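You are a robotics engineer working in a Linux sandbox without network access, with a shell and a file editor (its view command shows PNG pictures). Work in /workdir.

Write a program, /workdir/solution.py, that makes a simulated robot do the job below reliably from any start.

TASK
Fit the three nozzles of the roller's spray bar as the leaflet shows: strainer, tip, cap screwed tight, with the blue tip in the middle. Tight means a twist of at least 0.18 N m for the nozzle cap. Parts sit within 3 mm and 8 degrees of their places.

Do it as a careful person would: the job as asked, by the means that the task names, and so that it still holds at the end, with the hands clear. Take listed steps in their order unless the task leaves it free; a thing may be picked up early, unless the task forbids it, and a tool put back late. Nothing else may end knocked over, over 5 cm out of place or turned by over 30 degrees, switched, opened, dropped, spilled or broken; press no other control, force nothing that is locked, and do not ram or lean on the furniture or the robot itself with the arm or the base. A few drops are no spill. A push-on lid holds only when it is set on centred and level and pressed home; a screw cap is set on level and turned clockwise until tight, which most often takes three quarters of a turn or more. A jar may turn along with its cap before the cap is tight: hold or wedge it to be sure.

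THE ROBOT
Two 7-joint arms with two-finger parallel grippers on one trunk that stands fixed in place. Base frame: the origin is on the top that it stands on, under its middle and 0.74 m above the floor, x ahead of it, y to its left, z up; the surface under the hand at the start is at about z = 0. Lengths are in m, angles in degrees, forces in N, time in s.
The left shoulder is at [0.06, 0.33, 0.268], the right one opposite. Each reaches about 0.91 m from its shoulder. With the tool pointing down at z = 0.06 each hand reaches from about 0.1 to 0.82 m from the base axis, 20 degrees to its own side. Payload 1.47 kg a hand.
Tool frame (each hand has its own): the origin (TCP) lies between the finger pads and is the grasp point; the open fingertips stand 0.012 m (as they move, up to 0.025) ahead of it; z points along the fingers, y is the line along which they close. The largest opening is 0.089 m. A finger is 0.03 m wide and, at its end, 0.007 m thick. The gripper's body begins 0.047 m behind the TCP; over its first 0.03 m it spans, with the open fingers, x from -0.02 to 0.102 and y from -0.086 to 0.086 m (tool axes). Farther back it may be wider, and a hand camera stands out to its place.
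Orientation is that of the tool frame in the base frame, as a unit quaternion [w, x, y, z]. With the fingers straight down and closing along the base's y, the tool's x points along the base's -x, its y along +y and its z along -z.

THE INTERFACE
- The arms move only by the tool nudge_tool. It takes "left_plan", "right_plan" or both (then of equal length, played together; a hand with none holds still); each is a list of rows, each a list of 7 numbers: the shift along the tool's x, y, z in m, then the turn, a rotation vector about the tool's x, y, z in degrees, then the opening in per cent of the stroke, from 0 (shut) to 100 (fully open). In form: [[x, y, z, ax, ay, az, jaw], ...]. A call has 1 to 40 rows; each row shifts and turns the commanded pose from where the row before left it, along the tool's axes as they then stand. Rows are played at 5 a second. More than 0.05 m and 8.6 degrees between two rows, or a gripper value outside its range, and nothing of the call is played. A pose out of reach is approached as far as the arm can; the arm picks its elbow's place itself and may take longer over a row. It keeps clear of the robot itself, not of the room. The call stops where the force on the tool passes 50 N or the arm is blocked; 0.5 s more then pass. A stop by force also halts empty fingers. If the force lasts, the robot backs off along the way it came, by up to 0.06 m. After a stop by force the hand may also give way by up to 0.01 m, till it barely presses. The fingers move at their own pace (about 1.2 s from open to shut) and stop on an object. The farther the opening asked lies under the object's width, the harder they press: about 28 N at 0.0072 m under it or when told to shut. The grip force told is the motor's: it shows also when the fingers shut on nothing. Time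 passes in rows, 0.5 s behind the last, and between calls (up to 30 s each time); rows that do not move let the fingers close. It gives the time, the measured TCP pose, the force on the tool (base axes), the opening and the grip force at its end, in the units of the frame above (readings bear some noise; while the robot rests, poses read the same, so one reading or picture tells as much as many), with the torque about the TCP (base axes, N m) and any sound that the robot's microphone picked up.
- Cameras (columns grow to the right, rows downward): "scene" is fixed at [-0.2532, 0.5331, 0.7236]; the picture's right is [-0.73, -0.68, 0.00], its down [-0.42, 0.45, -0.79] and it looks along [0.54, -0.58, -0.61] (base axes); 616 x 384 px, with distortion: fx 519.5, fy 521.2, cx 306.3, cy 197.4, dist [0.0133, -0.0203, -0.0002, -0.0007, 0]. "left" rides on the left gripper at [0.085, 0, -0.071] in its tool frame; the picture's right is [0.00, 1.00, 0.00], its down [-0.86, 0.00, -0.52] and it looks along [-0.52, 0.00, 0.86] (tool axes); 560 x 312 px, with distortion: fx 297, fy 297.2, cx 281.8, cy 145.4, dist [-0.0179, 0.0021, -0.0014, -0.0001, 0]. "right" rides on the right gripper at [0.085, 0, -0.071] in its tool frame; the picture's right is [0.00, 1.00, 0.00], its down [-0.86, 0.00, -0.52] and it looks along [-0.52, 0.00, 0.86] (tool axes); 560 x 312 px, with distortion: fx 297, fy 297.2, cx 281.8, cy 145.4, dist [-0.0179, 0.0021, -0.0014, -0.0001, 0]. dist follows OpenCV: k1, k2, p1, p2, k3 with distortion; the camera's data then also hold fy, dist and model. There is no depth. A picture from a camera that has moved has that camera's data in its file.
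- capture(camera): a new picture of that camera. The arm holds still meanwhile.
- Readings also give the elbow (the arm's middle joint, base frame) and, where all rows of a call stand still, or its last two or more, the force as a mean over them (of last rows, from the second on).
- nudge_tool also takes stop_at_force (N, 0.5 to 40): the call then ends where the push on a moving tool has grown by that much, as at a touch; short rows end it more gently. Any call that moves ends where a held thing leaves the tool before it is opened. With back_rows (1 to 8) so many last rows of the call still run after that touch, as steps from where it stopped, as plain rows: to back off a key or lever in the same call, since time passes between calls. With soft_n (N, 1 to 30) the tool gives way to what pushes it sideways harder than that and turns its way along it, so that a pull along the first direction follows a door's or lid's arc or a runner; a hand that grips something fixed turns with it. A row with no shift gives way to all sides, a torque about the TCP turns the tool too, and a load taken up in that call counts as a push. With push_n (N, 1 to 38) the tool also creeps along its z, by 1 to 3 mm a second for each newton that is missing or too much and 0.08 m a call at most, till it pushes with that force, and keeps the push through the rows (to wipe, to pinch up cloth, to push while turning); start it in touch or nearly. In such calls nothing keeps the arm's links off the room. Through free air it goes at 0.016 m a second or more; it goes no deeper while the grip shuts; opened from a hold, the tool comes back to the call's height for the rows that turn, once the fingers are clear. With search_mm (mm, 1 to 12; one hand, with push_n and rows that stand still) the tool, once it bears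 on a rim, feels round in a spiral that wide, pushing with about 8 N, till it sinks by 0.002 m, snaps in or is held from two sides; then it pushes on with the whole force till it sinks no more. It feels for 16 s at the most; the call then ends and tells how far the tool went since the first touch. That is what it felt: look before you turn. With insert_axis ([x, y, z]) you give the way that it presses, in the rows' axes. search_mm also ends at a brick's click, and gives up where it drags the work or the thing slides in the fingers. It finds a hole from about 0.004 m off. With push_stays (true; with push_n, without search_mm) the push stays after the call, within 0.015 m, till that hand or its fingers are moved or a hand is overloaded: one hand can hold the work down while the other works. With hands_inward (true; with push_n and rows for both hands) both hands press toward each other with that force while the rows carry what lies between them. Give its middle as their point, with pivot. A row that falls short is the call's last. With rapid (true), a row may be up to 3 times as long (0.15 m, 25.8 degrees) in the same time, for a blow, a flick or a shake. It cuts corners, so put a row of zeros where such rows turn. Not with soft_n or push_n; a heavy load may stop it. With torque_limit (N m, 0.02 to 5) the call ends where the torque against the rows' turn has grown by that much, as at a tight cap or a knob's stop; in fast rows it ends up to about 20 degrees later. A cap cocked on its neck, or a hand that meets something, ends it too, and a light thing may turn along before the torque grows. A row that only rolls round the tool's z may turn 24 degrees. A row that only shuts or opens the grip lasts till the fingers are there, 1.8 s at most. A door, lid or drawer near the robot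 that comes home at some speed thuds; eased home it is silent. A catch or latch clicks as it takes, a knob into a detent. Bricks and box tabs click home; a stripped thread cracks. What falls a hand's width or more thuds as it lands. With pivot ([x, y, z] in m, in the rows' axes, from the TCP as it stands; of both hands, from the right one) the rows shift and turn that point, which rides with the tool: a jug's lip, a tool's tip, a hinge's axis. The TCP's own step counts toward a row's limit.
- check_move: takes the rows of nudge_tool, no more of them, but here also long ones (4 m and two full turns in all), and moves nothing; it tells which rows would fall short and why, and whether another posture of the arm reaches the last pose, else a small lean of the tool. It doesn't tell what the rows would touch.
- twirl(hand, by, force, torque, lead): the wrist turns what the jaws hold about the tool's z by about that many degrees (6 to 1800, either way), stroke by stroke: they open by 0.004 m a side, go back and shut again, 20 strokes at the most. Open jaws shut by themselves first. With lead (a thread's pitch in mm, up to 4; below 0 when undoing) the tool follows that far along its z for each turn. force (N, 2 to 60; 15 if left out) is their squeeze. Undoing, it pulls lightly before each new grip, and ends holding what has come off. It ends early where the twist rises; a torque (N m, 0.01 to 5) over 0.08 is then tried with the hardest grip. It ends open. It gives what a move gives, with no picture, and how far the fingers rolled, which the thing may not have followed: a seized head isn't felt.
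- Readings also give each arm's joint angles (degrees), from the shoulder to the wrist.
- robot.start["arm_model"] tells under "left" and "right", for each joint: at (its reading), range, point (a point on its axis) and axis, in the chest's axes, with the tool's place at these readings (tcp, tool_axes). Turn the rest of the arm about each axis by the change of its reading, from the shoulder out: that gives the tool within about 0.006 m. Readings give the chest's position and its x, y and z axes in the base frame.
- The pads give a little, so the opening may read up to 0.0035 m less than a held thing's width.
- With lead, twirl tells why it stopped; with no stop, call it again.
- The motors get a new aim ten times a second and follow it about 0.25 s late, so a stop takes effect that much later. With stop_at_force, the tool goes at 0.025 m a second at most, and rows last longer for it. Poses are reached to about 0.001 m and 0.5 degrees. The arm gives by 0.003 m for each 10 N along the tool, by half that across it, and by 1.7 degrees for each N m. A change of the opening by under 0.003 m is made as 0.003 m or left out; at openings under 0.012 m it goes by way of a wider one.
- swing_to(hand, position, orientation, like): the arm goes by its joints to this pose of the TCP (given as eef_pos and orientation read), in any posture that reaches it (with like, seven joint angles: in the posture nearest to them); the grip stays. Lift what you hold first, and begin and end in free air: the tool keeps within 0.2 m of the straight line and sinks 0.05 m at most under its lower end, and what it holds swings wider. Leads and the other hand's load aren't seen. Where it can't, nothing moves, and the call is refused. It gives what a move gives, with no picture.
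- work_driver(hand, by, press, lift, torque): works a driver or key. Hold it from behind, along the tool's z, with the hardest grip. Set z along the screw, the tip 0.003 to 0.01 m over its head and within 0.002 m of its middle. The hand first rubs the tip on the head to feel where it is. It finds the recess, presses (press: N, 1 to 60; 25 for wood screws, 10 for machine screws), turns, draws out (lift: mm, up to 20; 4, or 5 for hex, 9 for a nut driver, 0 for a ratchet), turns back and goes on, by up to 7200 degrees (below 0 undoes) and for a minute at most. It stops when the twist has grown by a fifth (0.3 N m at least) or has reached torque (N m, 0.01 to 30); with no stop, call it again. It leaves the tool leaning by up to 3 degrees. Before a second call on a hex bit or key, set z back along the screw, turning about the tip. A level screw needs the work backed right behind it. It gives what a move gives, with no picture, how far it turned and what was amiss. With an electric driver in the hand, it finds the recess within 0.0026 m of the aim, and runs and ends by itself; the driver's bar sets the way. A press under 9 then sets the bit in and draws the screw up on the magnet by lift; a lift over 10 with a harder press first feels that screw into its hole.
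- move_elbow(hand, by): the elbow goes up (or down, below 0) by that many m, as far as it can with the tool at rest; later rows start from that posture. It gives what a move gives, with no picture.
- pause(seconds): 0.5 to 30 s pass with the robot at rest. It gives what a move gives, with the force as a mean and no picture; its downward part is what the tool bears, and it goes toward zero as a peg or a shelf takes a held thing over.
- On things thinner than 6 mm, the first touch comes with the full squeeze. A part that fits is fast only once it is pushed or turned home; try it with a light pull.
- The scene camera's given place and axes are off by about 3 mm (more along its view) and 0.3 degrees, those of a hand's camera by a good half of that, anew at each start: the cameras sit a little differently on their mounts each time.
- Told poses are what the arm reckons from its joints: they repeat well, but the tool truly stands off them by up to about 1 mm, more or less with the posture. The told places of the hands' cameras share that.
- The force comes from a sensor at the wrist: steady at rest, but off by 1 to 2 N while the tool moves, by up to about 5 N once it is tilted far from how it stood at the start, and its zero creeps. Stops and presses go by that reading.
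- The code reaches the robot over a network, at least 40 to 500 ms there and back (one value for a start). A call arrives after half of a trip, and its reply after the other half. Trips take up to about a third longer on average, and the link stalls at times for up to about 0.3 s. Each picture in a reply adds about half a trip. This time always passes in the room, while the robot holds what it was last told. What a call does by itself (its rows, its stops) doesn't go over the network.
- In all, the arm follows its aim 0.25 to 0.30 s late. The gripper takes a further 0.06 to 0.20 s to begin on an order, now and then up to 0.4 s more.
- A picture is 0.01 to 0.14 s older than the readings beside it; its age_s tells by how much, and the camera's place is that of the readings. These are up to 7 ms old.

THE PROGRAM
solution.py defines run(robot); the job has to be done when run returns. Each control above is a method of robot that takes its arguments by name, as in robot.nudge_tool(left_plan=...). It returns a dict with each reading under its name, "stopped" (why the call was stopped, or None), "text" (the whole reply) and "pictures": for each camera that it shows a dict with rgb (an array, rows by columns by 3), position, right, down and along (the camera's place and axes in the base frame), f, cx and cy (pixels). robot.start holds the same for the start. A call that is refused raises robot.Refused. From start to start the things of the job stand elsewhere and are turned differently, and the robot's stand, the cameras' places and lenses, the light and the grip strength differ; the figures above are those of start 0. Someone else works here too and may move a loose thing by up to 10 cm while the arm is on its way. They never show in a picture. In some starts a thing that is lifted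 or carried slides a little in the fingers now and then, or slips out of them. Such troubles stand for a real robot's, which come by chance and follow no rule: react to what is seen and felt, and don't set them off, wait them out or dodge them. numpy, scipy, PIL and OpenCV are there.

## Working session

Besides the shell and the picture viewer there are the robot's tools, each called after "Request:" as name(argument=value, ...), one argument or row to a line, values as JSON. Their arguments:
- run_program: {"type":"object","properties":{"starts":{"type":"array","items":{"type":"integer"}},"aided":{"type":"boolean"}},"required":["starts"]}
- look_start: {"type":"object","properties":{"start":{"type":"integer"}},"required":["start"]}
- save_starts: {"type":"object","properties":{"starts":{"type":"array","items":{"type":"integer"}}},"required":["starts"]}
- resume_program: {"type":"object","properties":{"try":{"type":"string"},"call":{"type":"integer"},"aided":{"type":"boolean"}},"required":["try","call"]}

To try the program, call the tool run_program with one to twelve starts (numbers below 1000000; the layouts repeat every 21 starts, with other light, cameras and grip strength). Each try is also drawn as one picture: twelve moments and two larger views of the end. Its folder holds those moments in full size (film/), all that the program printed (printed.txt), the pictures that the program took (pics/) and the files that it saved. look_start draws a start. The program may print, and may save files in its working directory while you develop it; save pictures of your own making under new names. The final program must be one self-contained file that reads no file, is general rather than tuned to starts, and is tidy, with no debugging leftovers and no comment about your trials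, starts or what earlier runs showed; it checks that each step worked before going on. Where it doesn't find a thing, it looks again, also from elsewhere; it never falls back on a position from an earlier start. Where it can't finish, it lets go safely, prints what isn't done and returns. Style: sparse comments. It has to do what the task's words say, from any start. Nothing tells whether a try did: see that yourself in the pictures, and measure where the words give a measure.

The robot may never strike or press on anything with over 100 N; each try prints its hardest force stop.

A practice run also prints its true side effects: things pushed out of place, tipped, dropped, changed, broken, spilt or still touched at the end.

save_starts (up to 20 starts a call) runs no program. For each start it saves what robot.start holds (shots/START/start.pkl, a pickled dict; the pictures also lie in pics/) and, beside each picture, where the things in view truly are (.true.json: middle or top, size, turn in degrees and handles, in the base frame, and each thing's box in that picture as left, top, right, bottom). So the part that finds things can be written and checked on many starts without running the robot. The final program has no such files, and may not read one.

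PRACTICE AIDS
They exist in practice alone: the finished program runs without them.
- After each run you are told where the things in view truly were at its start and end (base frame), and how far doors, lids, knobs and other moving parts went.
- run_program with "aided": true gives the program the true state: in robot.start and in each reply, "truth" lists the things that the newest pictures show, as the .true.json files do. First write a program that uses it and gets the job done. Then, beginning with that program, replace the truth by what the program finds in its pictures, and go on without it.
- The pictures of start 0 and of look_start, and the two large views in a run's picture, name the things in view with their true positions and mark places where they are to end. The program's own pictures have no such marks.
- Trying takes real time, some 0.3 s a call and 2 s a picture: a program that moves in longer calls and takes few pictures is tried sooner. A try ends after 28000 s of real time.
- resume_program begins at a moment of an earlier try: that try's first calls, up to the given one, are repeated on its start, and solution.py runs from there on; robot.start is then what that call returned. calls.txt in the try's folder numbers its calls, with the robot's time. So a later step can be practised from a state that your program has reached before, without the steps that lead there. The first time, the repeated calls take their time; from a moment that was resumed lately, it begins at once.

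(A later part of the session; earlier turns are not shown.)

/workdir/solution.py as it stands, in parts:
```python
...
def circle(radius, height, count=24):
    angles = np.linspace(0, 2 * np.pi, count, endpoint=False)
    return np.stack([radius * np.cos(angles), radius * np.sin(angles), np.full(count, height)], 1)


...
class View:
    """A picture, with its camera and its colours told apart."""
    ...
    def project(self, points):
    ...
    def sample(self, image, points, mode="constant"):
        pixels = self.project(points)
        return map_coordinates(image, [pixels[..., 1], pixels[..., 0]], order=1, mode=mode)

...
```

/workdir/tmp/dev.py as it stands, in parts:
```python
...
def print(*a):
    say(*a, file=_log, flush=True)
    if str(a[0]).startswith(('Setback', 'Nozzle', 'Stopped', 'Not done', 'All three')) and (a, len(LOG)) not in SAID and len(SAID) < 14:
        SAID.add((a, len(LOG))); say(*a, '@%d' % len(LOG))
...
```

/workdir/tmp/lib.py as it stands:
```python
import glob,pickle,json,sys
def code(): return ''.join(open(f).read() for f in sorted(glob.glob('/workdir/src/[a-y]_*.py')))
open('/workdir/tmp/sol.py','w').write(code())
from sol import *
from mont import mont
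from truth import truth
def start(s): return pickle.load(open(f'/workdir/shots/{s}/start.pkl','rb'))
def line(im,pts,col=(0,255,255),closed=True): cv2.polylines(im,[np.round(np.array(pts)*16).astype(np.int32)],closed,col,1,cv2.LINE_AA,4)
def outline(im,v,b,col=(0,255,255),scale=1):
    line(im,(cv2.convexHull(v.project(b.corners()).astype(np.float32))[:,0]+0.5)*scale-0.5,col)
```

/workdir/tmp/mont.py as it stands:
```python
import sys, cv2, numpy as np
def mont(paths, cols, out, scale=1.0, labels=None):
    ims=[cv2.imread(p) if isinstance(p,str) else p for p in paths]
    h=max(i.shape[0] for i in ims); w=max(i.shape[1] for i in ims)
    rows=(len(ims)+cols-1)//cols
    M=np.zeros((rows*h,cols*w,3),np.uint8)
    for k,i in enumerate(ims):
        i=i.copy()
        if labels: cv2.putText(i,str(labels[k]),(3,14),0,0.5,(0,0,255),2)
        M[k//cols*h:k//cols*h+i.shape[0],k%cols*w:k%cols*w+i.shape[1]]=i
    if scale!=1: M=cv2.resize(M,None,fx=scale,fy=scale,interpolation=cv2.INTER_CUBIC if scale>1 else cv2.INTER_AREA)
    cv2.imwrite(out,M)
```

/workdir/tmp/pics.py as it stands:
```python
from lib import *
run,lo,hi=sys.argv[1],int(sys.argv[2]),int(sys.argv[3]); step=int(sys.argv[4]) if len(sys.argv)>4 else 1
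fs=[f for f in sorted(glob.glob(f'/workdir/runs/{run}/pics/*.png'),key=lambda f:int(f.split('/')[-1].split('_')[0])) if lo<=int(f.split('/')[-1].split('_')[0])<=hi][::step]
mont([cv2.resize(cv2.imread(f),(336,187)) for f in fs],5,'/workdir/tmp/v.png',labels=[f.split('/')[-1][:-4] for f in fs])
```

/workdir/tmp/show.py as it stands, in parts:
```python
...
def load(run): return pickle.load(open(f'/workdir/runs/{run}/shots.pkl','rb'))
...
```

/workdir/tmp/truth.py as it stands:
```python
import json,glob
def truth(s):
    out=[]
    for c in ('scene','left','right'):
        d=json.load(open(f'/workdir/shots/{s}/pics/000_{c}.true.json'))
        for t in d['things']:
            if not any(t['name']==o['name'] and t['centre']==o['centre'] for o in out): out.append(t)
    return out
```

View /workdir/tmp/v.png

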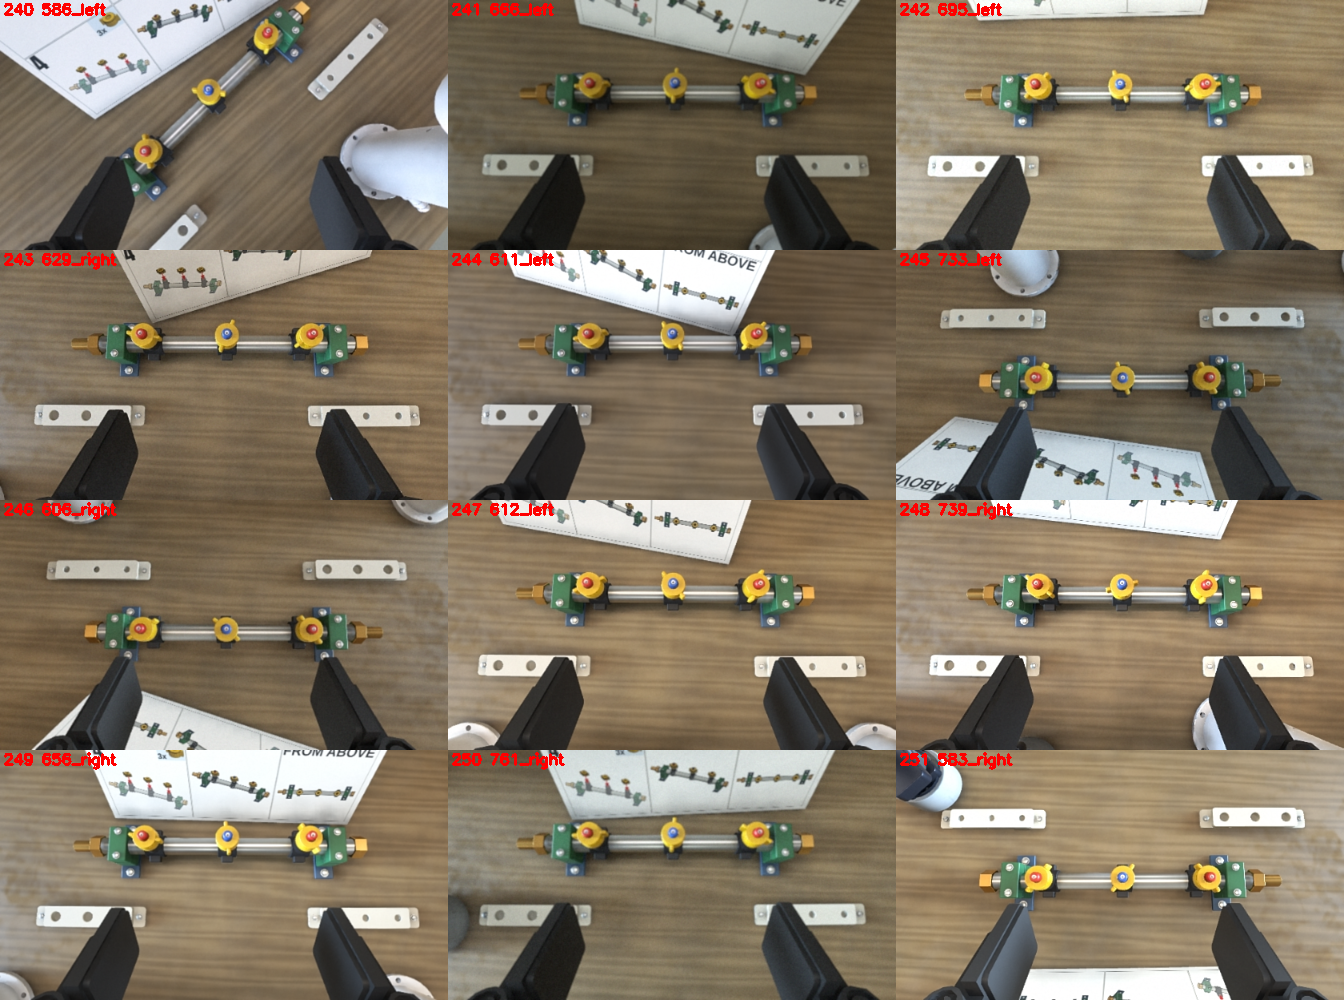

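```bash
cd /workdir/tmp; cat > strain12.py <<'E'
from lib import *
import json, importlib.util
sp=importlib.util.spec_from_file_location('S','/workdir/solution.py'); S=importlib.util.module_from_spec(sp); sys.modules['S']=S; sp.loader.exec_module(S)
N={240:[(.33,-.315),(.33,-.2),(.33,-.085)],241:[(.33,-.265),(.33,-.15),(.33,-.035)],242:[(.364,.11),(.446,.191),(.527,.272)],
243:[(.33,-.215),(.33,-.1),(.33,.015)],244:[(.364,.11),(.446,.191),(.527,.272)],245:[(.28,-.265),(.28,-.15),(.28,-.035)],
246:[(.33,-.165),(.33,-.05),(.33,.065)],247:[(.33,-.115),(.33,0),(.33,.115)],248:[(.28,-.265),(.28,-.15),(.28,-.035)],
249:[(.33,-.165),(.33,-.05),(.33,.065)],250:[(.293,-.11),(.375,-.191),(.456,-.273)],251:[(.293,.039),(.375,.12),(.456,.202)]}
ims=[];labs=[]
for s,ns in N.items():
    fs=sorted(glob.glob(f'/workdir/runs/055_start{s}/pics/*.png'),key=lambda f:int(f.split('/')[-1].split('_')[0]))
    best=[None]*3
    for f in fs:
        if 'scene' in f: continue
        d=json.load(open(f[:-4]+'.json'))
        for k,n in enumerate(ns):
            p=np.array([*n,0.0955])
            if np.linalg.norm(p-d['position'])>0.19: continue
            im=cv2.imread(f); d['rgb']=im[...,::-1]; v=S.View(d)
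            g=v.sample(v.maps['green'],p+S.circle(0.008,0)).mean()
            if g>0.6 and best[k] is None:
                u=v.project(p); best[k]=(cv2.resize(cv2.getRectSubPix(im,(100,100),tuple(map(float,u))),(140,140)),f'{s}/{k+1} #{f.split("/")[-1].split("_")[0]}')
    for b in best:
        ims.append(b[0] if b else np.zeros((140,140,3),np.uint8)); labs.append(b[1] if b else f'{s} none')
mont(ims,9,'/workdir/tmp/v.png',labels=labs)
E
python strain12.py
```

```text
(no output)
```

View /workdir/tmp/v.png

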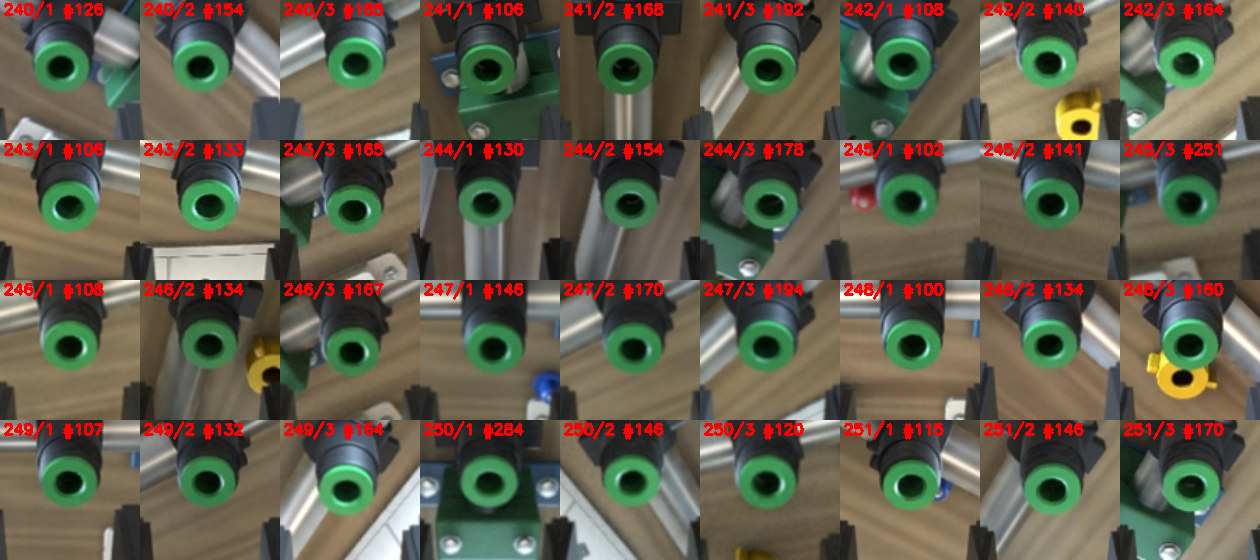

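```bash
cd /workdir; python - <<'E'
import ast,re,collections
src=open('solution.py').read(); t=ast.parse(src)
words=collections.Counter(re.findall(r'[A-Za-z_]\w*',src))
names=set()
for n in ast.walk(t):
    if isinstance(n,(ast.FunctionDef,ast.ClassDef)): names.add(n.name)
    if isinstance(n,ast.alias): names.add(n.asname or n.name)
    if isinstance(n,ast.Name) and isinstance(n.ctx,ast.Store): names.add(n.id)
    if isinstance(n,ast.Attribute) and isinstance(n.ctx,ast.Store): names.add(n.attr)
print('used once:',sorted(n for n in names if words[n]<2))
print('longest line',max(map(len,src.splitlines())))
E
grep -nE "open\(|imread|imwrite|pickle|truth|np\.load|debug|trial|TODO|print\(" solution.py
```

```text
used once: ['__post_init__', 'run']
longest line 120
1582:                print(f"Setback: {trouble}.")
1619:    print(f"Not done: {undone}." if undone else "All three nozzles are fitted and tight.")
```

Request:
run_program(
  starts=[252,253,254,255,256,257,258,259,260],
)

```text
start 252: the program ran to its end; ended at 1061 s after 488 calls; force stops 0; side effects: none; picture: runs/056_start252/film.png
truly, at the start (base frame, m): nozzle strainer middle [0.256, 0.1, 0.016], turned -150.0 degrees; red spray tip middle [0.071, -0.175, 0.011], turned -18.0 degrees; nozzle strainer middle [0.222, -0.09, 0.016], turned -124.0 degrees; blue spray tip middle [0.231, 0.029, 0.011], turned 2.0 degrees; nozzle strainer middle [0.099, 0.126, 0.016], turned -104.0 degrees; red spray tip middle [0.378, -0.307, 0.011], turned -60.0 degrees; nozzle cap middle [0.383, 0.049, 0.009], turned -75.0 degrees; nozzle cap middle [0.289, -0.014, 0.009], turned 100.0 degrees; nozzle cap middle [0.158, -0.086, 0.009], turned 57.0 degrees; spray bar leaflet middle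 [0.551, 0.055, 0.133], turned -93.0 degrees
truly, at the end (base frame, m): red spray tip middle [0.33, -0.115, 0.1], turned 28.0 degrees; blue spray tip middle [0.331, 0.0, 0.1], turned 23.0 degrees; red spray tip middle [0.33, 0.115, 0.1], turned -60.0 degrees; nozzle cap middle [0.33, -0.115, 0.092], turned -112.0 degrees; nozzle cap middle [0.33, 0.0, 0.092], turned 108.0 degrees; nozzle cap middle [0.33, 0.115, 0.092], turned 126.0 degrees; spray bar leaflet middle [0.551, 0.055, 0.133], turned -93.0 degrees
All three nozzles are fitted and tight.

start 253: the program ran to its end; ended at 1089 s after 550 calls; force stops 0; side effects: none; picture: runs/056_start253/film.png
truly, at the start (base frame, m): nozzle strainer middle [0.175, 0.009, 0.016], turned 90.0 degrees; red spray tip middle [0.588, -0.273, 0.011], turned 123.0 degrees; nozzle strainer middle [0.061, 0.136, 0.016], turned 164.0 degrees; blue spray tip middle [0.449, -0.399, 0.01], turned 112.0 degrees; nozzle strainer middle [0.331, -0.31, 0.016], turned -161.0 degrees; red spray tip middle [0.448, -0.527, 0.011], turned 134.0 degrees; nozzle cap middle [0.364, -0.233, 0.009], turned 89.0 degrees; nozzle cap middle [0.256, -0.224, 0.009], turned -159.0 degrees; nozzle cap middle [0.11, -0.235, 0.009], turned 166.0 degrees; spray bar leaflet middle [0.583, 0.001, 0.133], turned -65.0 degrees
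truly, at the end (base frame, m): red spray tip middle [0.456, -0.201, 0.1], turned 135.0 degrees; blue spray tip middle [0.375, -0.12, 0.1], turned -80.0 degrees; red spray tip middle [0.294, -0.038, 0.1], turned 149.0 degrees; nozzle cap middle [0.375, -0.12, 0.092], turned 100.0 degrees; nozzle cap middle [0.456, -0.201, 0.092], turned -115.0 degrees; nozzle cap middle [0.293, -0.039, 0.092], turned -100.0 degrees; spray bar leaflet middle [0.583, 0.001, 0.133], turned -65.0 degrees
Setback: the cap was not gripped as meant.
All three nozzles are fitted and tight.

start 254: the program ran to its end; ended at 1197 s after 605 calls; force stops 0; side effects: none; picture: runs/056_start254/film.png
truly, at the start (base frame, m): nozzle strainer middle [0.227, 0.101, 0.02], turned -30.0 degrees; red spray tip middle [0.152, -0.278, 0.011], turned 63.0 degrees; nozzle strainer middle [0.14, 0.026, 0.016], turned -42.0 degrees; blue spray tip middle [0.298, -0.318, 0.011], turned -78.0 degrees; nozzle strainer middle [0.168, -0.124, 0.016], turned -150.0 degrees; red spray tip middle [0.267, -0.407, 0.011], turned 50.0 degrees; nozzle cap middle [0.303, 0.2, 0.009], turned -89.0 degrees; nozzle cap middle [0.281, -0.032, 0.009], turned -44.0 degrees; nozzle cap middle [0.253, -0.155, 0.009], turned -74.0 degrees; spray bar leaflet middle [0.525, -0.116, 0.133], turned -80.0 degrees
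truly, at the end (base frame, m): red spray tip middle [0.331, -0.165, 0.1], turned 79.0 degrees; blue spray tip middle [0.33, -0.05, 0.1], turned -66.0 degrees; red spray tip middle [0.33, 0.065, 0.1], turned 62.0 degrees; nozzle cap middle [0.33, 0.065, 0.092], turned -117.0 degrees; nozzle cap middle [0.33, -0.165, 0.092], turned -74.0 degrees; nozzle cap middle [0.33, -0.05, 0.092], turned -101.0 degrees; spray bar leaflet middle [0.525, -0.116, 0.133], turned -80.0 degrees
Setback: the left hand did not get to its place: it fell short.
All three nozzles are fitted and tight.

start 255: the program ran to its end; ended at 1162 s after 571 calls; force stops 0; side effects: none; picture: runs/056_start255/film.png
truly, at the start (base frame, m): red spray tip middle [0.292, -0.196, 0.011], turned -119.0 degrees; nozzle strainer middle [0.278, 0.123, 0.016], turned -173.0 degrees; blue spray tip middle [0.274, -0.055, 0.011], turned 57.0 degrees; nozzle strainer middle [0.166, -0.068, 0.016], turned 91.0 degrees; red spray tip middle [0.332, -0.424, 0.011], turned 173.0 degrees; nozzle cap middle [0.239, 0.295, 0.009], turned -30.0 degrees; nozzle cap middle [0.104, 0.155, 0.009], turned -54.0 degrees; nozzle cap middle [0.215, -0.156, 0.009], turned -168.0 degrees; spray bar leaflet middle [0.5, -0.002, 0.133], turned -103.0 degrees; hose clips box middle [0.665, 0.37, 0.045], turned -84.0 degrees
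truly, at the end (base frame, m): red spray tip middle [0.33, -0.215, 0.099], turned -157.0 degrees; blue spray tip middle [0.33, -0.1, 0.1], turned 41.0 degrees; red spray tip middle [0.331, 0.015, 0.099], turned -42.0 degrees; nozzle cap middle [0.33, 0.015, 0.092], turned -156.0 degrees; nozzle cap middle [0.33, -0.1, 0.092], turned -127.0 degrees; nozzle cap middle [0.33, -0.215, 0.092], turned -164.0 degrees; spray bar leaflet middle [0.5, -0.002, 0.133], turned -103.0 degrees
All three nozzles are fitted and tight.

start 256: the program ran to its end; ended at 1205 s after 586 calls; force stops 0; side effects: none; picture: runs/056_start256/film.png
truly, at the start (base frame, m): nozzle strainer middle [0.124, 0.158, 0.016], turned 27.0 degrees; red spray tip middle [0.153, -0.176, 0.011], turned 11.0 degrees; nozzle strainer middle [0.18, 0.094, 0.016], turned 144.0 degrees; blue spray tip middle [0.101, -0.152, 0.011], turned 103.0 degrees; nozzle strainer middle [0.301, 0.234, 0.016], turned -144.0 degrees; red spray tip middle [0.154, -0.38, 0.011], turned 166.0 degrees; nozzle cap middle [0.099, -0.063, 0.009], turned 79.0 degrees; nozzle cap middle [0.223, 0.019, 0.009], turned -40.0 degrees; nozzle cap middle [0.286, -0.105, 0.009], turned -104.0 degrees; spray bar leaflet middle [0.573, 0.049, 0.133], turned -76.0 degrees; hose clips box middle [0.665, 0.42, 0.045], turned -84.0 degrees
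truly, at the end (base frame, m): red spray tip middle [0.33, -0.165, 0.1], turned 21.0 degrees; blue spray tip middle [0.33, -0.05, 0.1], turned 149.0 degrees; red spray tip middle [0.33, 0.064, 0.1], turned -123.0 degrees; nozzle cap middle [0.33, 0.065, 0.092], turned 95.0 degrees; nozzle cap middle [0.33, -0.165, 0.092], turned -98.0 degrees; nozzle cap middle [0.33, -0.05, 0.092], turned -174.0 degrees; spray bar leaflet middle [0.573, 0.049, 0.133], turned -76.0 degrees
Setback: the red tip was not gripped as meant.
Setback: the cap was not gripped as meant.
Setback: the cap was not gripped as meant.
All three nozzles are fitted and tight.

start 257: the program ran to its end; ended at 1163 s after 526 calls; force stops 0; side effects: none; picture: runs/056_start257/film.png
truly, at the start (base frame, m): nozzle strainer middle [0.352, 0.228, 0.016], turned 164.0 degrees; red spray tip middle [0.203, -0.155, 0.011], turned 139.0 degrees; nozzle strainer middle [0.267, -0.093, 0.016], turned -51.0 degrees; blue spray tip middle [0.181, -0.04, 0.011], turned -101.0 degrees; nozzle strainer middle [0.272, 0.011, 0.016], turned 142.0 degrees; red spray tip middle [0.351, -0.484, 0.011], turned 127.0 degrees; nozzle cap middle [0.107, 0.021, 0.009], turned 3.0 degrees; nozzle cap middle [0.075, 0.102, 0.009], turned 35.0 degrees; nozzle cap middle [0.147, -0.167, 0.009], turned 80.0 degrees; spray bar leaflet middle [0.539, -0.104, 0.133], turned -97.0 degrees; hose clips box middle [0.665, 0.37, 0.045], turned -84.0 degrees
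truly, at the end (base frame, m): red spray tip middle [0.33, -0.215, 0.099], turned 138.0 degrees; blue spray tip middle [0.33, -0.101, 0.1], turned -102.0 degrees; red spray tip middle [0.33, 0.015, 0.1], turned 142.0 degrees; nozzle cap middle [0.33, -0.215, 0.092], turned -82.0 degrees; nozzle cap middle [0.33, 0.015, 0.092], turned 23.0 degrees; nozzle cap middle [0.33, -0.1, 0.092], turned 126.0 degrees; spray bar leaflet middle [0.539, -0.104, 0.133], turned -97.0 degrees
All three nozzles are fitted and tight.

start 258: the program ran to its end; ended at 1201 s after 577 calls; force stops 0; side effects: none; picture: runs/056_start258/film.png
truly, at the start (base frame, m): nozzle strainer middle [0.284, -0.309, 0.016], turned 130.0 degrees; red spray tip middle [0.366, -0.469, 0.011], turned 136.0 degrees; blue spray tip middle [0.368, -0.336, 0.011], turned 65.0 degrees; nozzle strainer middle [0.323, -0.415, 0.016], turned 86.0 degrees; red spray tip middle [0.504, -0.304, 0.011], turned -55.0 degrees; nozzle cap middle [0.206, -0.292, 0.009], turned -52.0 degrees; nozzle cap middle [0.323, -0.16, 0.009], turned -98.0 degrees; nozzle cap middle [0.493, -0.548, 0.009], turned 50.0 degrees; spray bar leaflet middle [0.624, -0.051, 0.133], turned -29.0 degrees
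truly, at the end (base frame, m): red spray tip middle [0.364, -0.11, 0.1], turned -179.0 degrees; blue spray tip middle [0.445, -0.191, 0.1], turned 63.0 degrees; red spray tip middle [0.527, -0.273, 0.1], turned -56.0 degrees; nozzle cap middle [0.364, -0.11, 0.092], turned -174.0 degrees; nozzle cap middle [0.527, -0.272, 0.092], turned -148.0 degrees; nozzle cap middle [0.446, -0.191, 0.092], turned 112.0 degrees; spray bar leaflet middle [0.624, -0.051, 0.133], turned -29.0 degrees
Setback: the left hand did not get to its place: stopped (left hand): the held thing left the tool; the commanded pose is now the measured one.
All three nozzles are fitted and tight.

start 259: the program ran to its end; ended at 1154 s after 560 calls; force stops 0; side effects: none; picture: runs/056_start259/film.png
truly, at the start (base frame, m): nozzle strainer middle [0.095, 0.075, 0.016], turned 152.0 degrees; red spray tip middle [0.205, -0.069, 0.011], turned 129.0 degrees; nozzle strainer middle [0.177, 0.158, 0.016], turned -54.0 degrees; blue spray tip middle [0.137, -0.07, 0.011], turned -124.0 degrees; nozzle strainer middle [0.358, 0.333, 0.016], turned -166.0 degrees; nozzle cap middle [0.392, 0.279, 0.009], turned -153.0 degrees; nozzle cap middle [0.172, 0.007, 0.009], turned 156.0 degrees; nozzle cap middle [0.222, -0.126, 0.009], turned 93.0 degrees; spray bar leaflet middle [0.463, 0.007, 0.133], turned -98.0 degrees; hose clips box middle [0.665, 0.42, 0.045], turned -84.0 degrees
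truly, at the end (base frame, m): nozzle strainer middle [0.33, -0.165, 0.08], turned 144.0 degrees; red spray tip middle [0.33, -0.165, 0.1], turned 173.0 degrees; nozzle strainer middle [0.33, -0.05, 0.08], turned -110.0 degrees; blue spray tip middle [0.33, -0.05, 0.1], turned -95.0 degrees; nozzle strainer middle [0.33, 0.065, 0.08], turned 174.0 degrees; red spray tip middle [0.33, 0.065, 0.1], turned -4.0 degrees; nozzle cap middle [0.33, 0.065, 0.092], turned 151.0 degrees; nozzle cap middle [0.33, -0.165, 0.092], turned 92.0 degrees; nozzle cap middle [0.33, -0.05, 0.092], turned 109.0 degrees; spray bar leaflet middle [0.463, 0.007, 0.133], turned -98.0 degrees
Setback: the red tip was not gripped as meant.
All three nozzles are fitted and tight.

start 260: the program ran to its end; ended at 1422 s after 604 calls; force stops 0; side effects: none; picture: runs/056_start260/film.png
truly, at the start (base frame, m): nozzle strainer middle [0.175, 0.195, 0.016], turned 111.0 degrees; red spray tip middle [0.215, -0.135, 0.015], turned -90.0 degrees; nozzle strainer middle [0.278, 0.31, 0.016], turned 26.0 degrees; blue spray tip middle [0.252, -0.051, 0.009], turned -100.0 degrees; nozzle strainer middle [0.294, 0.165, 0.016], turned -169.0 degrees; nozzle cap middle [0.145, -0.027, 0.009], turned 104.0 degrees; nozzle cap middle [0.291, 0.374, 0.009], turned -95.0 degrees; nozzle cap middle [0.313, -0.157, 0.009], turned -153.0 degrees; spray bar leaflet middle [0.545, 0.115, 0.133], turned -97.0 degrees
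truly, at the end (base frame, m): red spray tip middle [0.33, -0.016, 0.099], turned -59.0 degrees; blue spray tip middle [0.33, 0.1, 0.1], turned 127.0 degrees; red spray tip middle [0.33, 0.215, 0.099], turned 135.0 degrees; nozzle cap middle [0.33, 0.215, 0.092], turned -177.0 degrees; nozzle cap middle [0.33, -0.015, 0.092], turned -108.0 degrees; nozzle cap middle [0.33, 0.1, 0.092], turned -128.0 degrees; spray bar leaflet middle [0.545, 0.115, 0.133], turned -97.0 degrees
All three nozzles are fitted and tight.
```

```bash
cd /workdir/tmp; cat > chk9.py <<'E'
from lib import *
import json, importlib.util
sp=importlib.util.spec_from_file_location('S','/workdir/solution.py'); S=importlib.util.module_from_spec(sp); sys.modules['S']=S; sp.loader.exec_module(S)
def line(y): return [(.33,y-.115),(.33,y),(.33,y+.115)]
N={252:line(0),253:[(.293,-.039),(.375,-.12),(.456,-.201)],254:line(-.05),255:line(-.1),256:line(-.05),257:line(-.1),258:[(.364,-.11),(.446,-.191),(.527,-.272)],259:line(-.05),260:line(.1)}
ims=[];labs=[]
for s,ns in N.items():
    fs=sorted(glob.glob(f'/workdir/runs/056_start{s}/pics/*.png'),key=lambda f:int(f.split('/')[-1].split('_')[0]))
    best=[None]*3
    for f in fs:
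        if 'scene' in f: continue
        d=json.load(open(f[:-4]+'.json'))
        for k,n in enumerate(ns):
            p=np.array([*n,0.0955])
            if best[k] is not None or np.linalg.norm(p-d['position'])>0.19: continue
            im=cv2.imread(f); d['rgb']=im[...,::-1]; v=S.View(d)
            if v.sample(v.maps['green'],p+S.circle(0.008,0)).mean()>0.6:
                best[k]=cv2.resize(cv2.getRectSubPix(im,(100,100),tuple(map(float,v.project(p)))),(83,83))
    col=np.vstack([b if b is not None else np.zeros((83,83,3),np.uint8) for b in best])
    ims.append(np.hstack([cv2.resize(cv2.imread(fs[-1]),(447,249)),col])); labs.append(str(s))
mont(ims,3,'/workdir/tmp/v.png',labels=labs)
E
python chk9.py; cp v.png v9.png; grep -n -i "left the tool\|stopped" ../runs/056_start258/calls.txt | head; ls ../runs/056_start258/pics | grep png | tr '\n' ' '
```

```text
000_left.png 000_right.png 000_scene.png 013_right.png 016_right.png 027_left.png 030_left.png 034_left.png 038_left.png 041_left.png 045_left.png 055_right.png 059_right.png 062_right.png 066_right.png 069_right.png 073_right.png 085_left.png 096_right.png 105_right.png 112_right.png 117_right.png 121_right.png 130_right.png 137_right.png 146_left.png 152_left.png 159_left.png 166_left.png 169_left.png 173_left.png 177_left.png 183_left.png 197_left.png 202_left.png 206_left.png 212_left.png 228_left.png 232_left.png 240_left.png 247_left.png 255_right.png 260_right.png 269_right.png 276_right.png 280_right.png 284_right.png 292_right.png 299_right.png 303_right.png 307_right.png 316_right.png 322_right.png 332_left.png 342_right.png 351_right.png 357_right.png 367_right.png 375_right.png 384_right.png 392_right.png 401_right.png 415_right.png 420_right.png 424_right.png 432_right.png 439_right.png 448_right.png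 457_right.png 465_right.png 473_right.png 482_right.png 491_right.png 506_right.png 514_left.png 521_left.png 528_left.png 539_left.png 543_left.png 551_left.png 558_left.png 567_left.png 575_left.png 585_left.png 594_left.png 602_left.png 618_left.png 631_left.png 635_left.png 
```

View /workdir/tmp/v9.png

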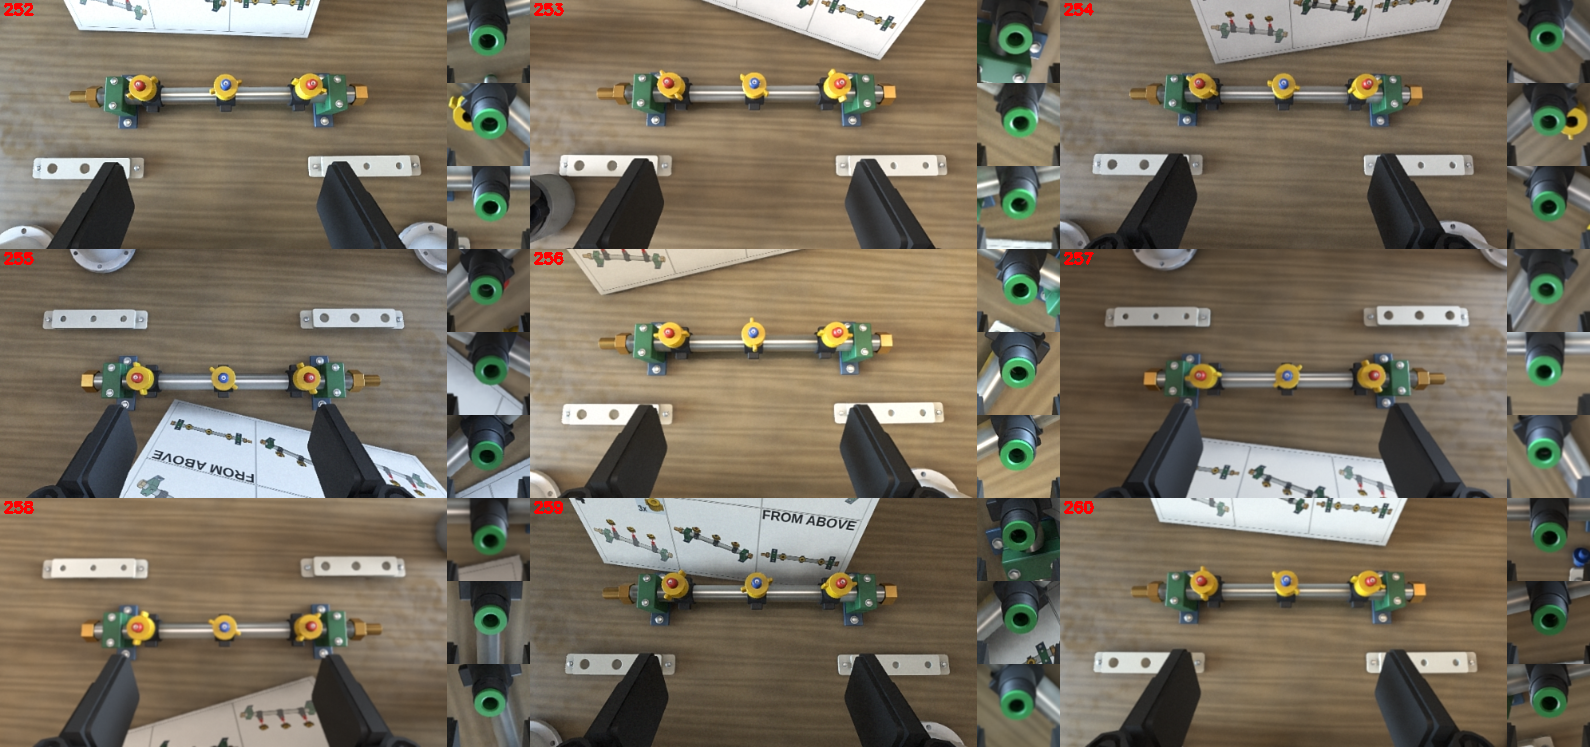

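```bash
cd /workdir/tmp; python pics.py 056_start258 146 247; cp v.png va.png; python pics.py 055_start250 85 290; cp v.png vb.png; cat ../runs/05[56]_start*/printed.txt | sed 's/the \(strainer\|red tip\|blue tip\|cap\)/the part/' | sort | uniq -c; grep -l Setback ../runs/05[56]_start*/printed.txt | wc -l; md5sum ../solution.py ../runs/056_start260/solution.py ../runs/055_start240/solution.py final_v3.py
```

```text
     21 All three nozzles are fitted and tight.
      4 Setback: the left hand did not get to its place: it fell short.
      1 Setback: the left hand did not get to its place: stopped (left hand): the held thing left the tool; the commanded pose is now the measured one.
      4 Setback: the part slid in the fingers.
     11 Setback: the part was not gripped as meant.
14
e907d60cceed83ec717a85f987d65029  ../solution.py
e907d60cceed83ec717a85f987d65029  ../runs/056_start260/solution.py
e907d60cceed83ec717a85f987d65029  ../runs/055_start240/solution.py
e907d60cceed83ec717a85f987d65029  final_v3.py
```

View /workdir/tmp/va.png

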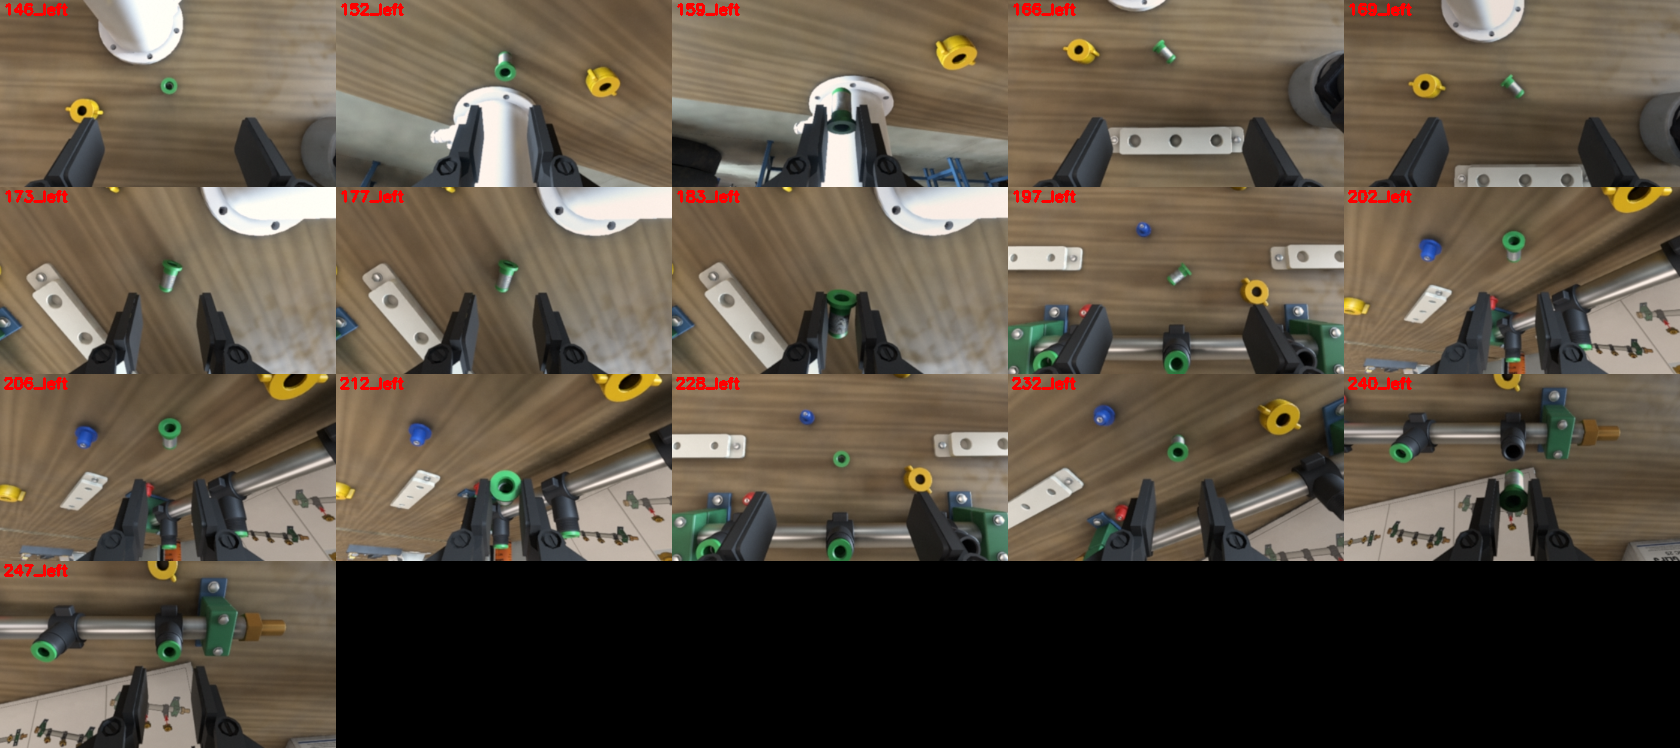

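View /workdir/tmp/vb.png

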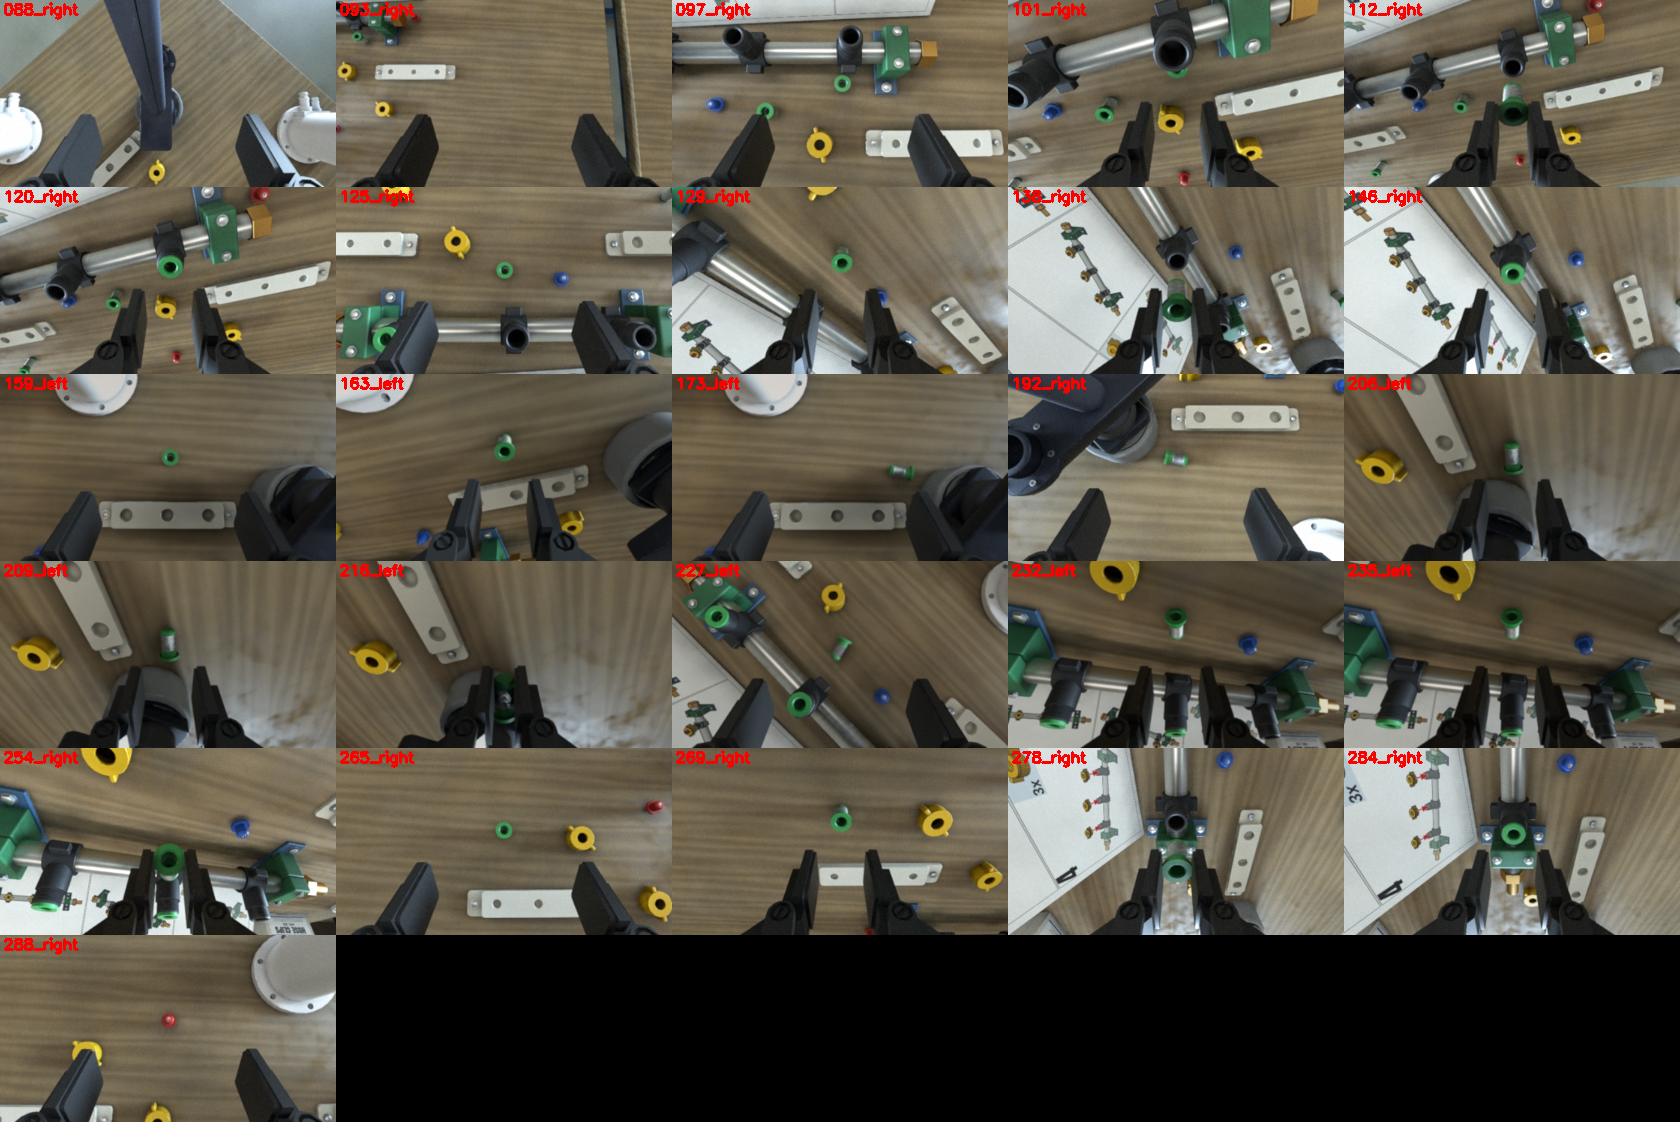

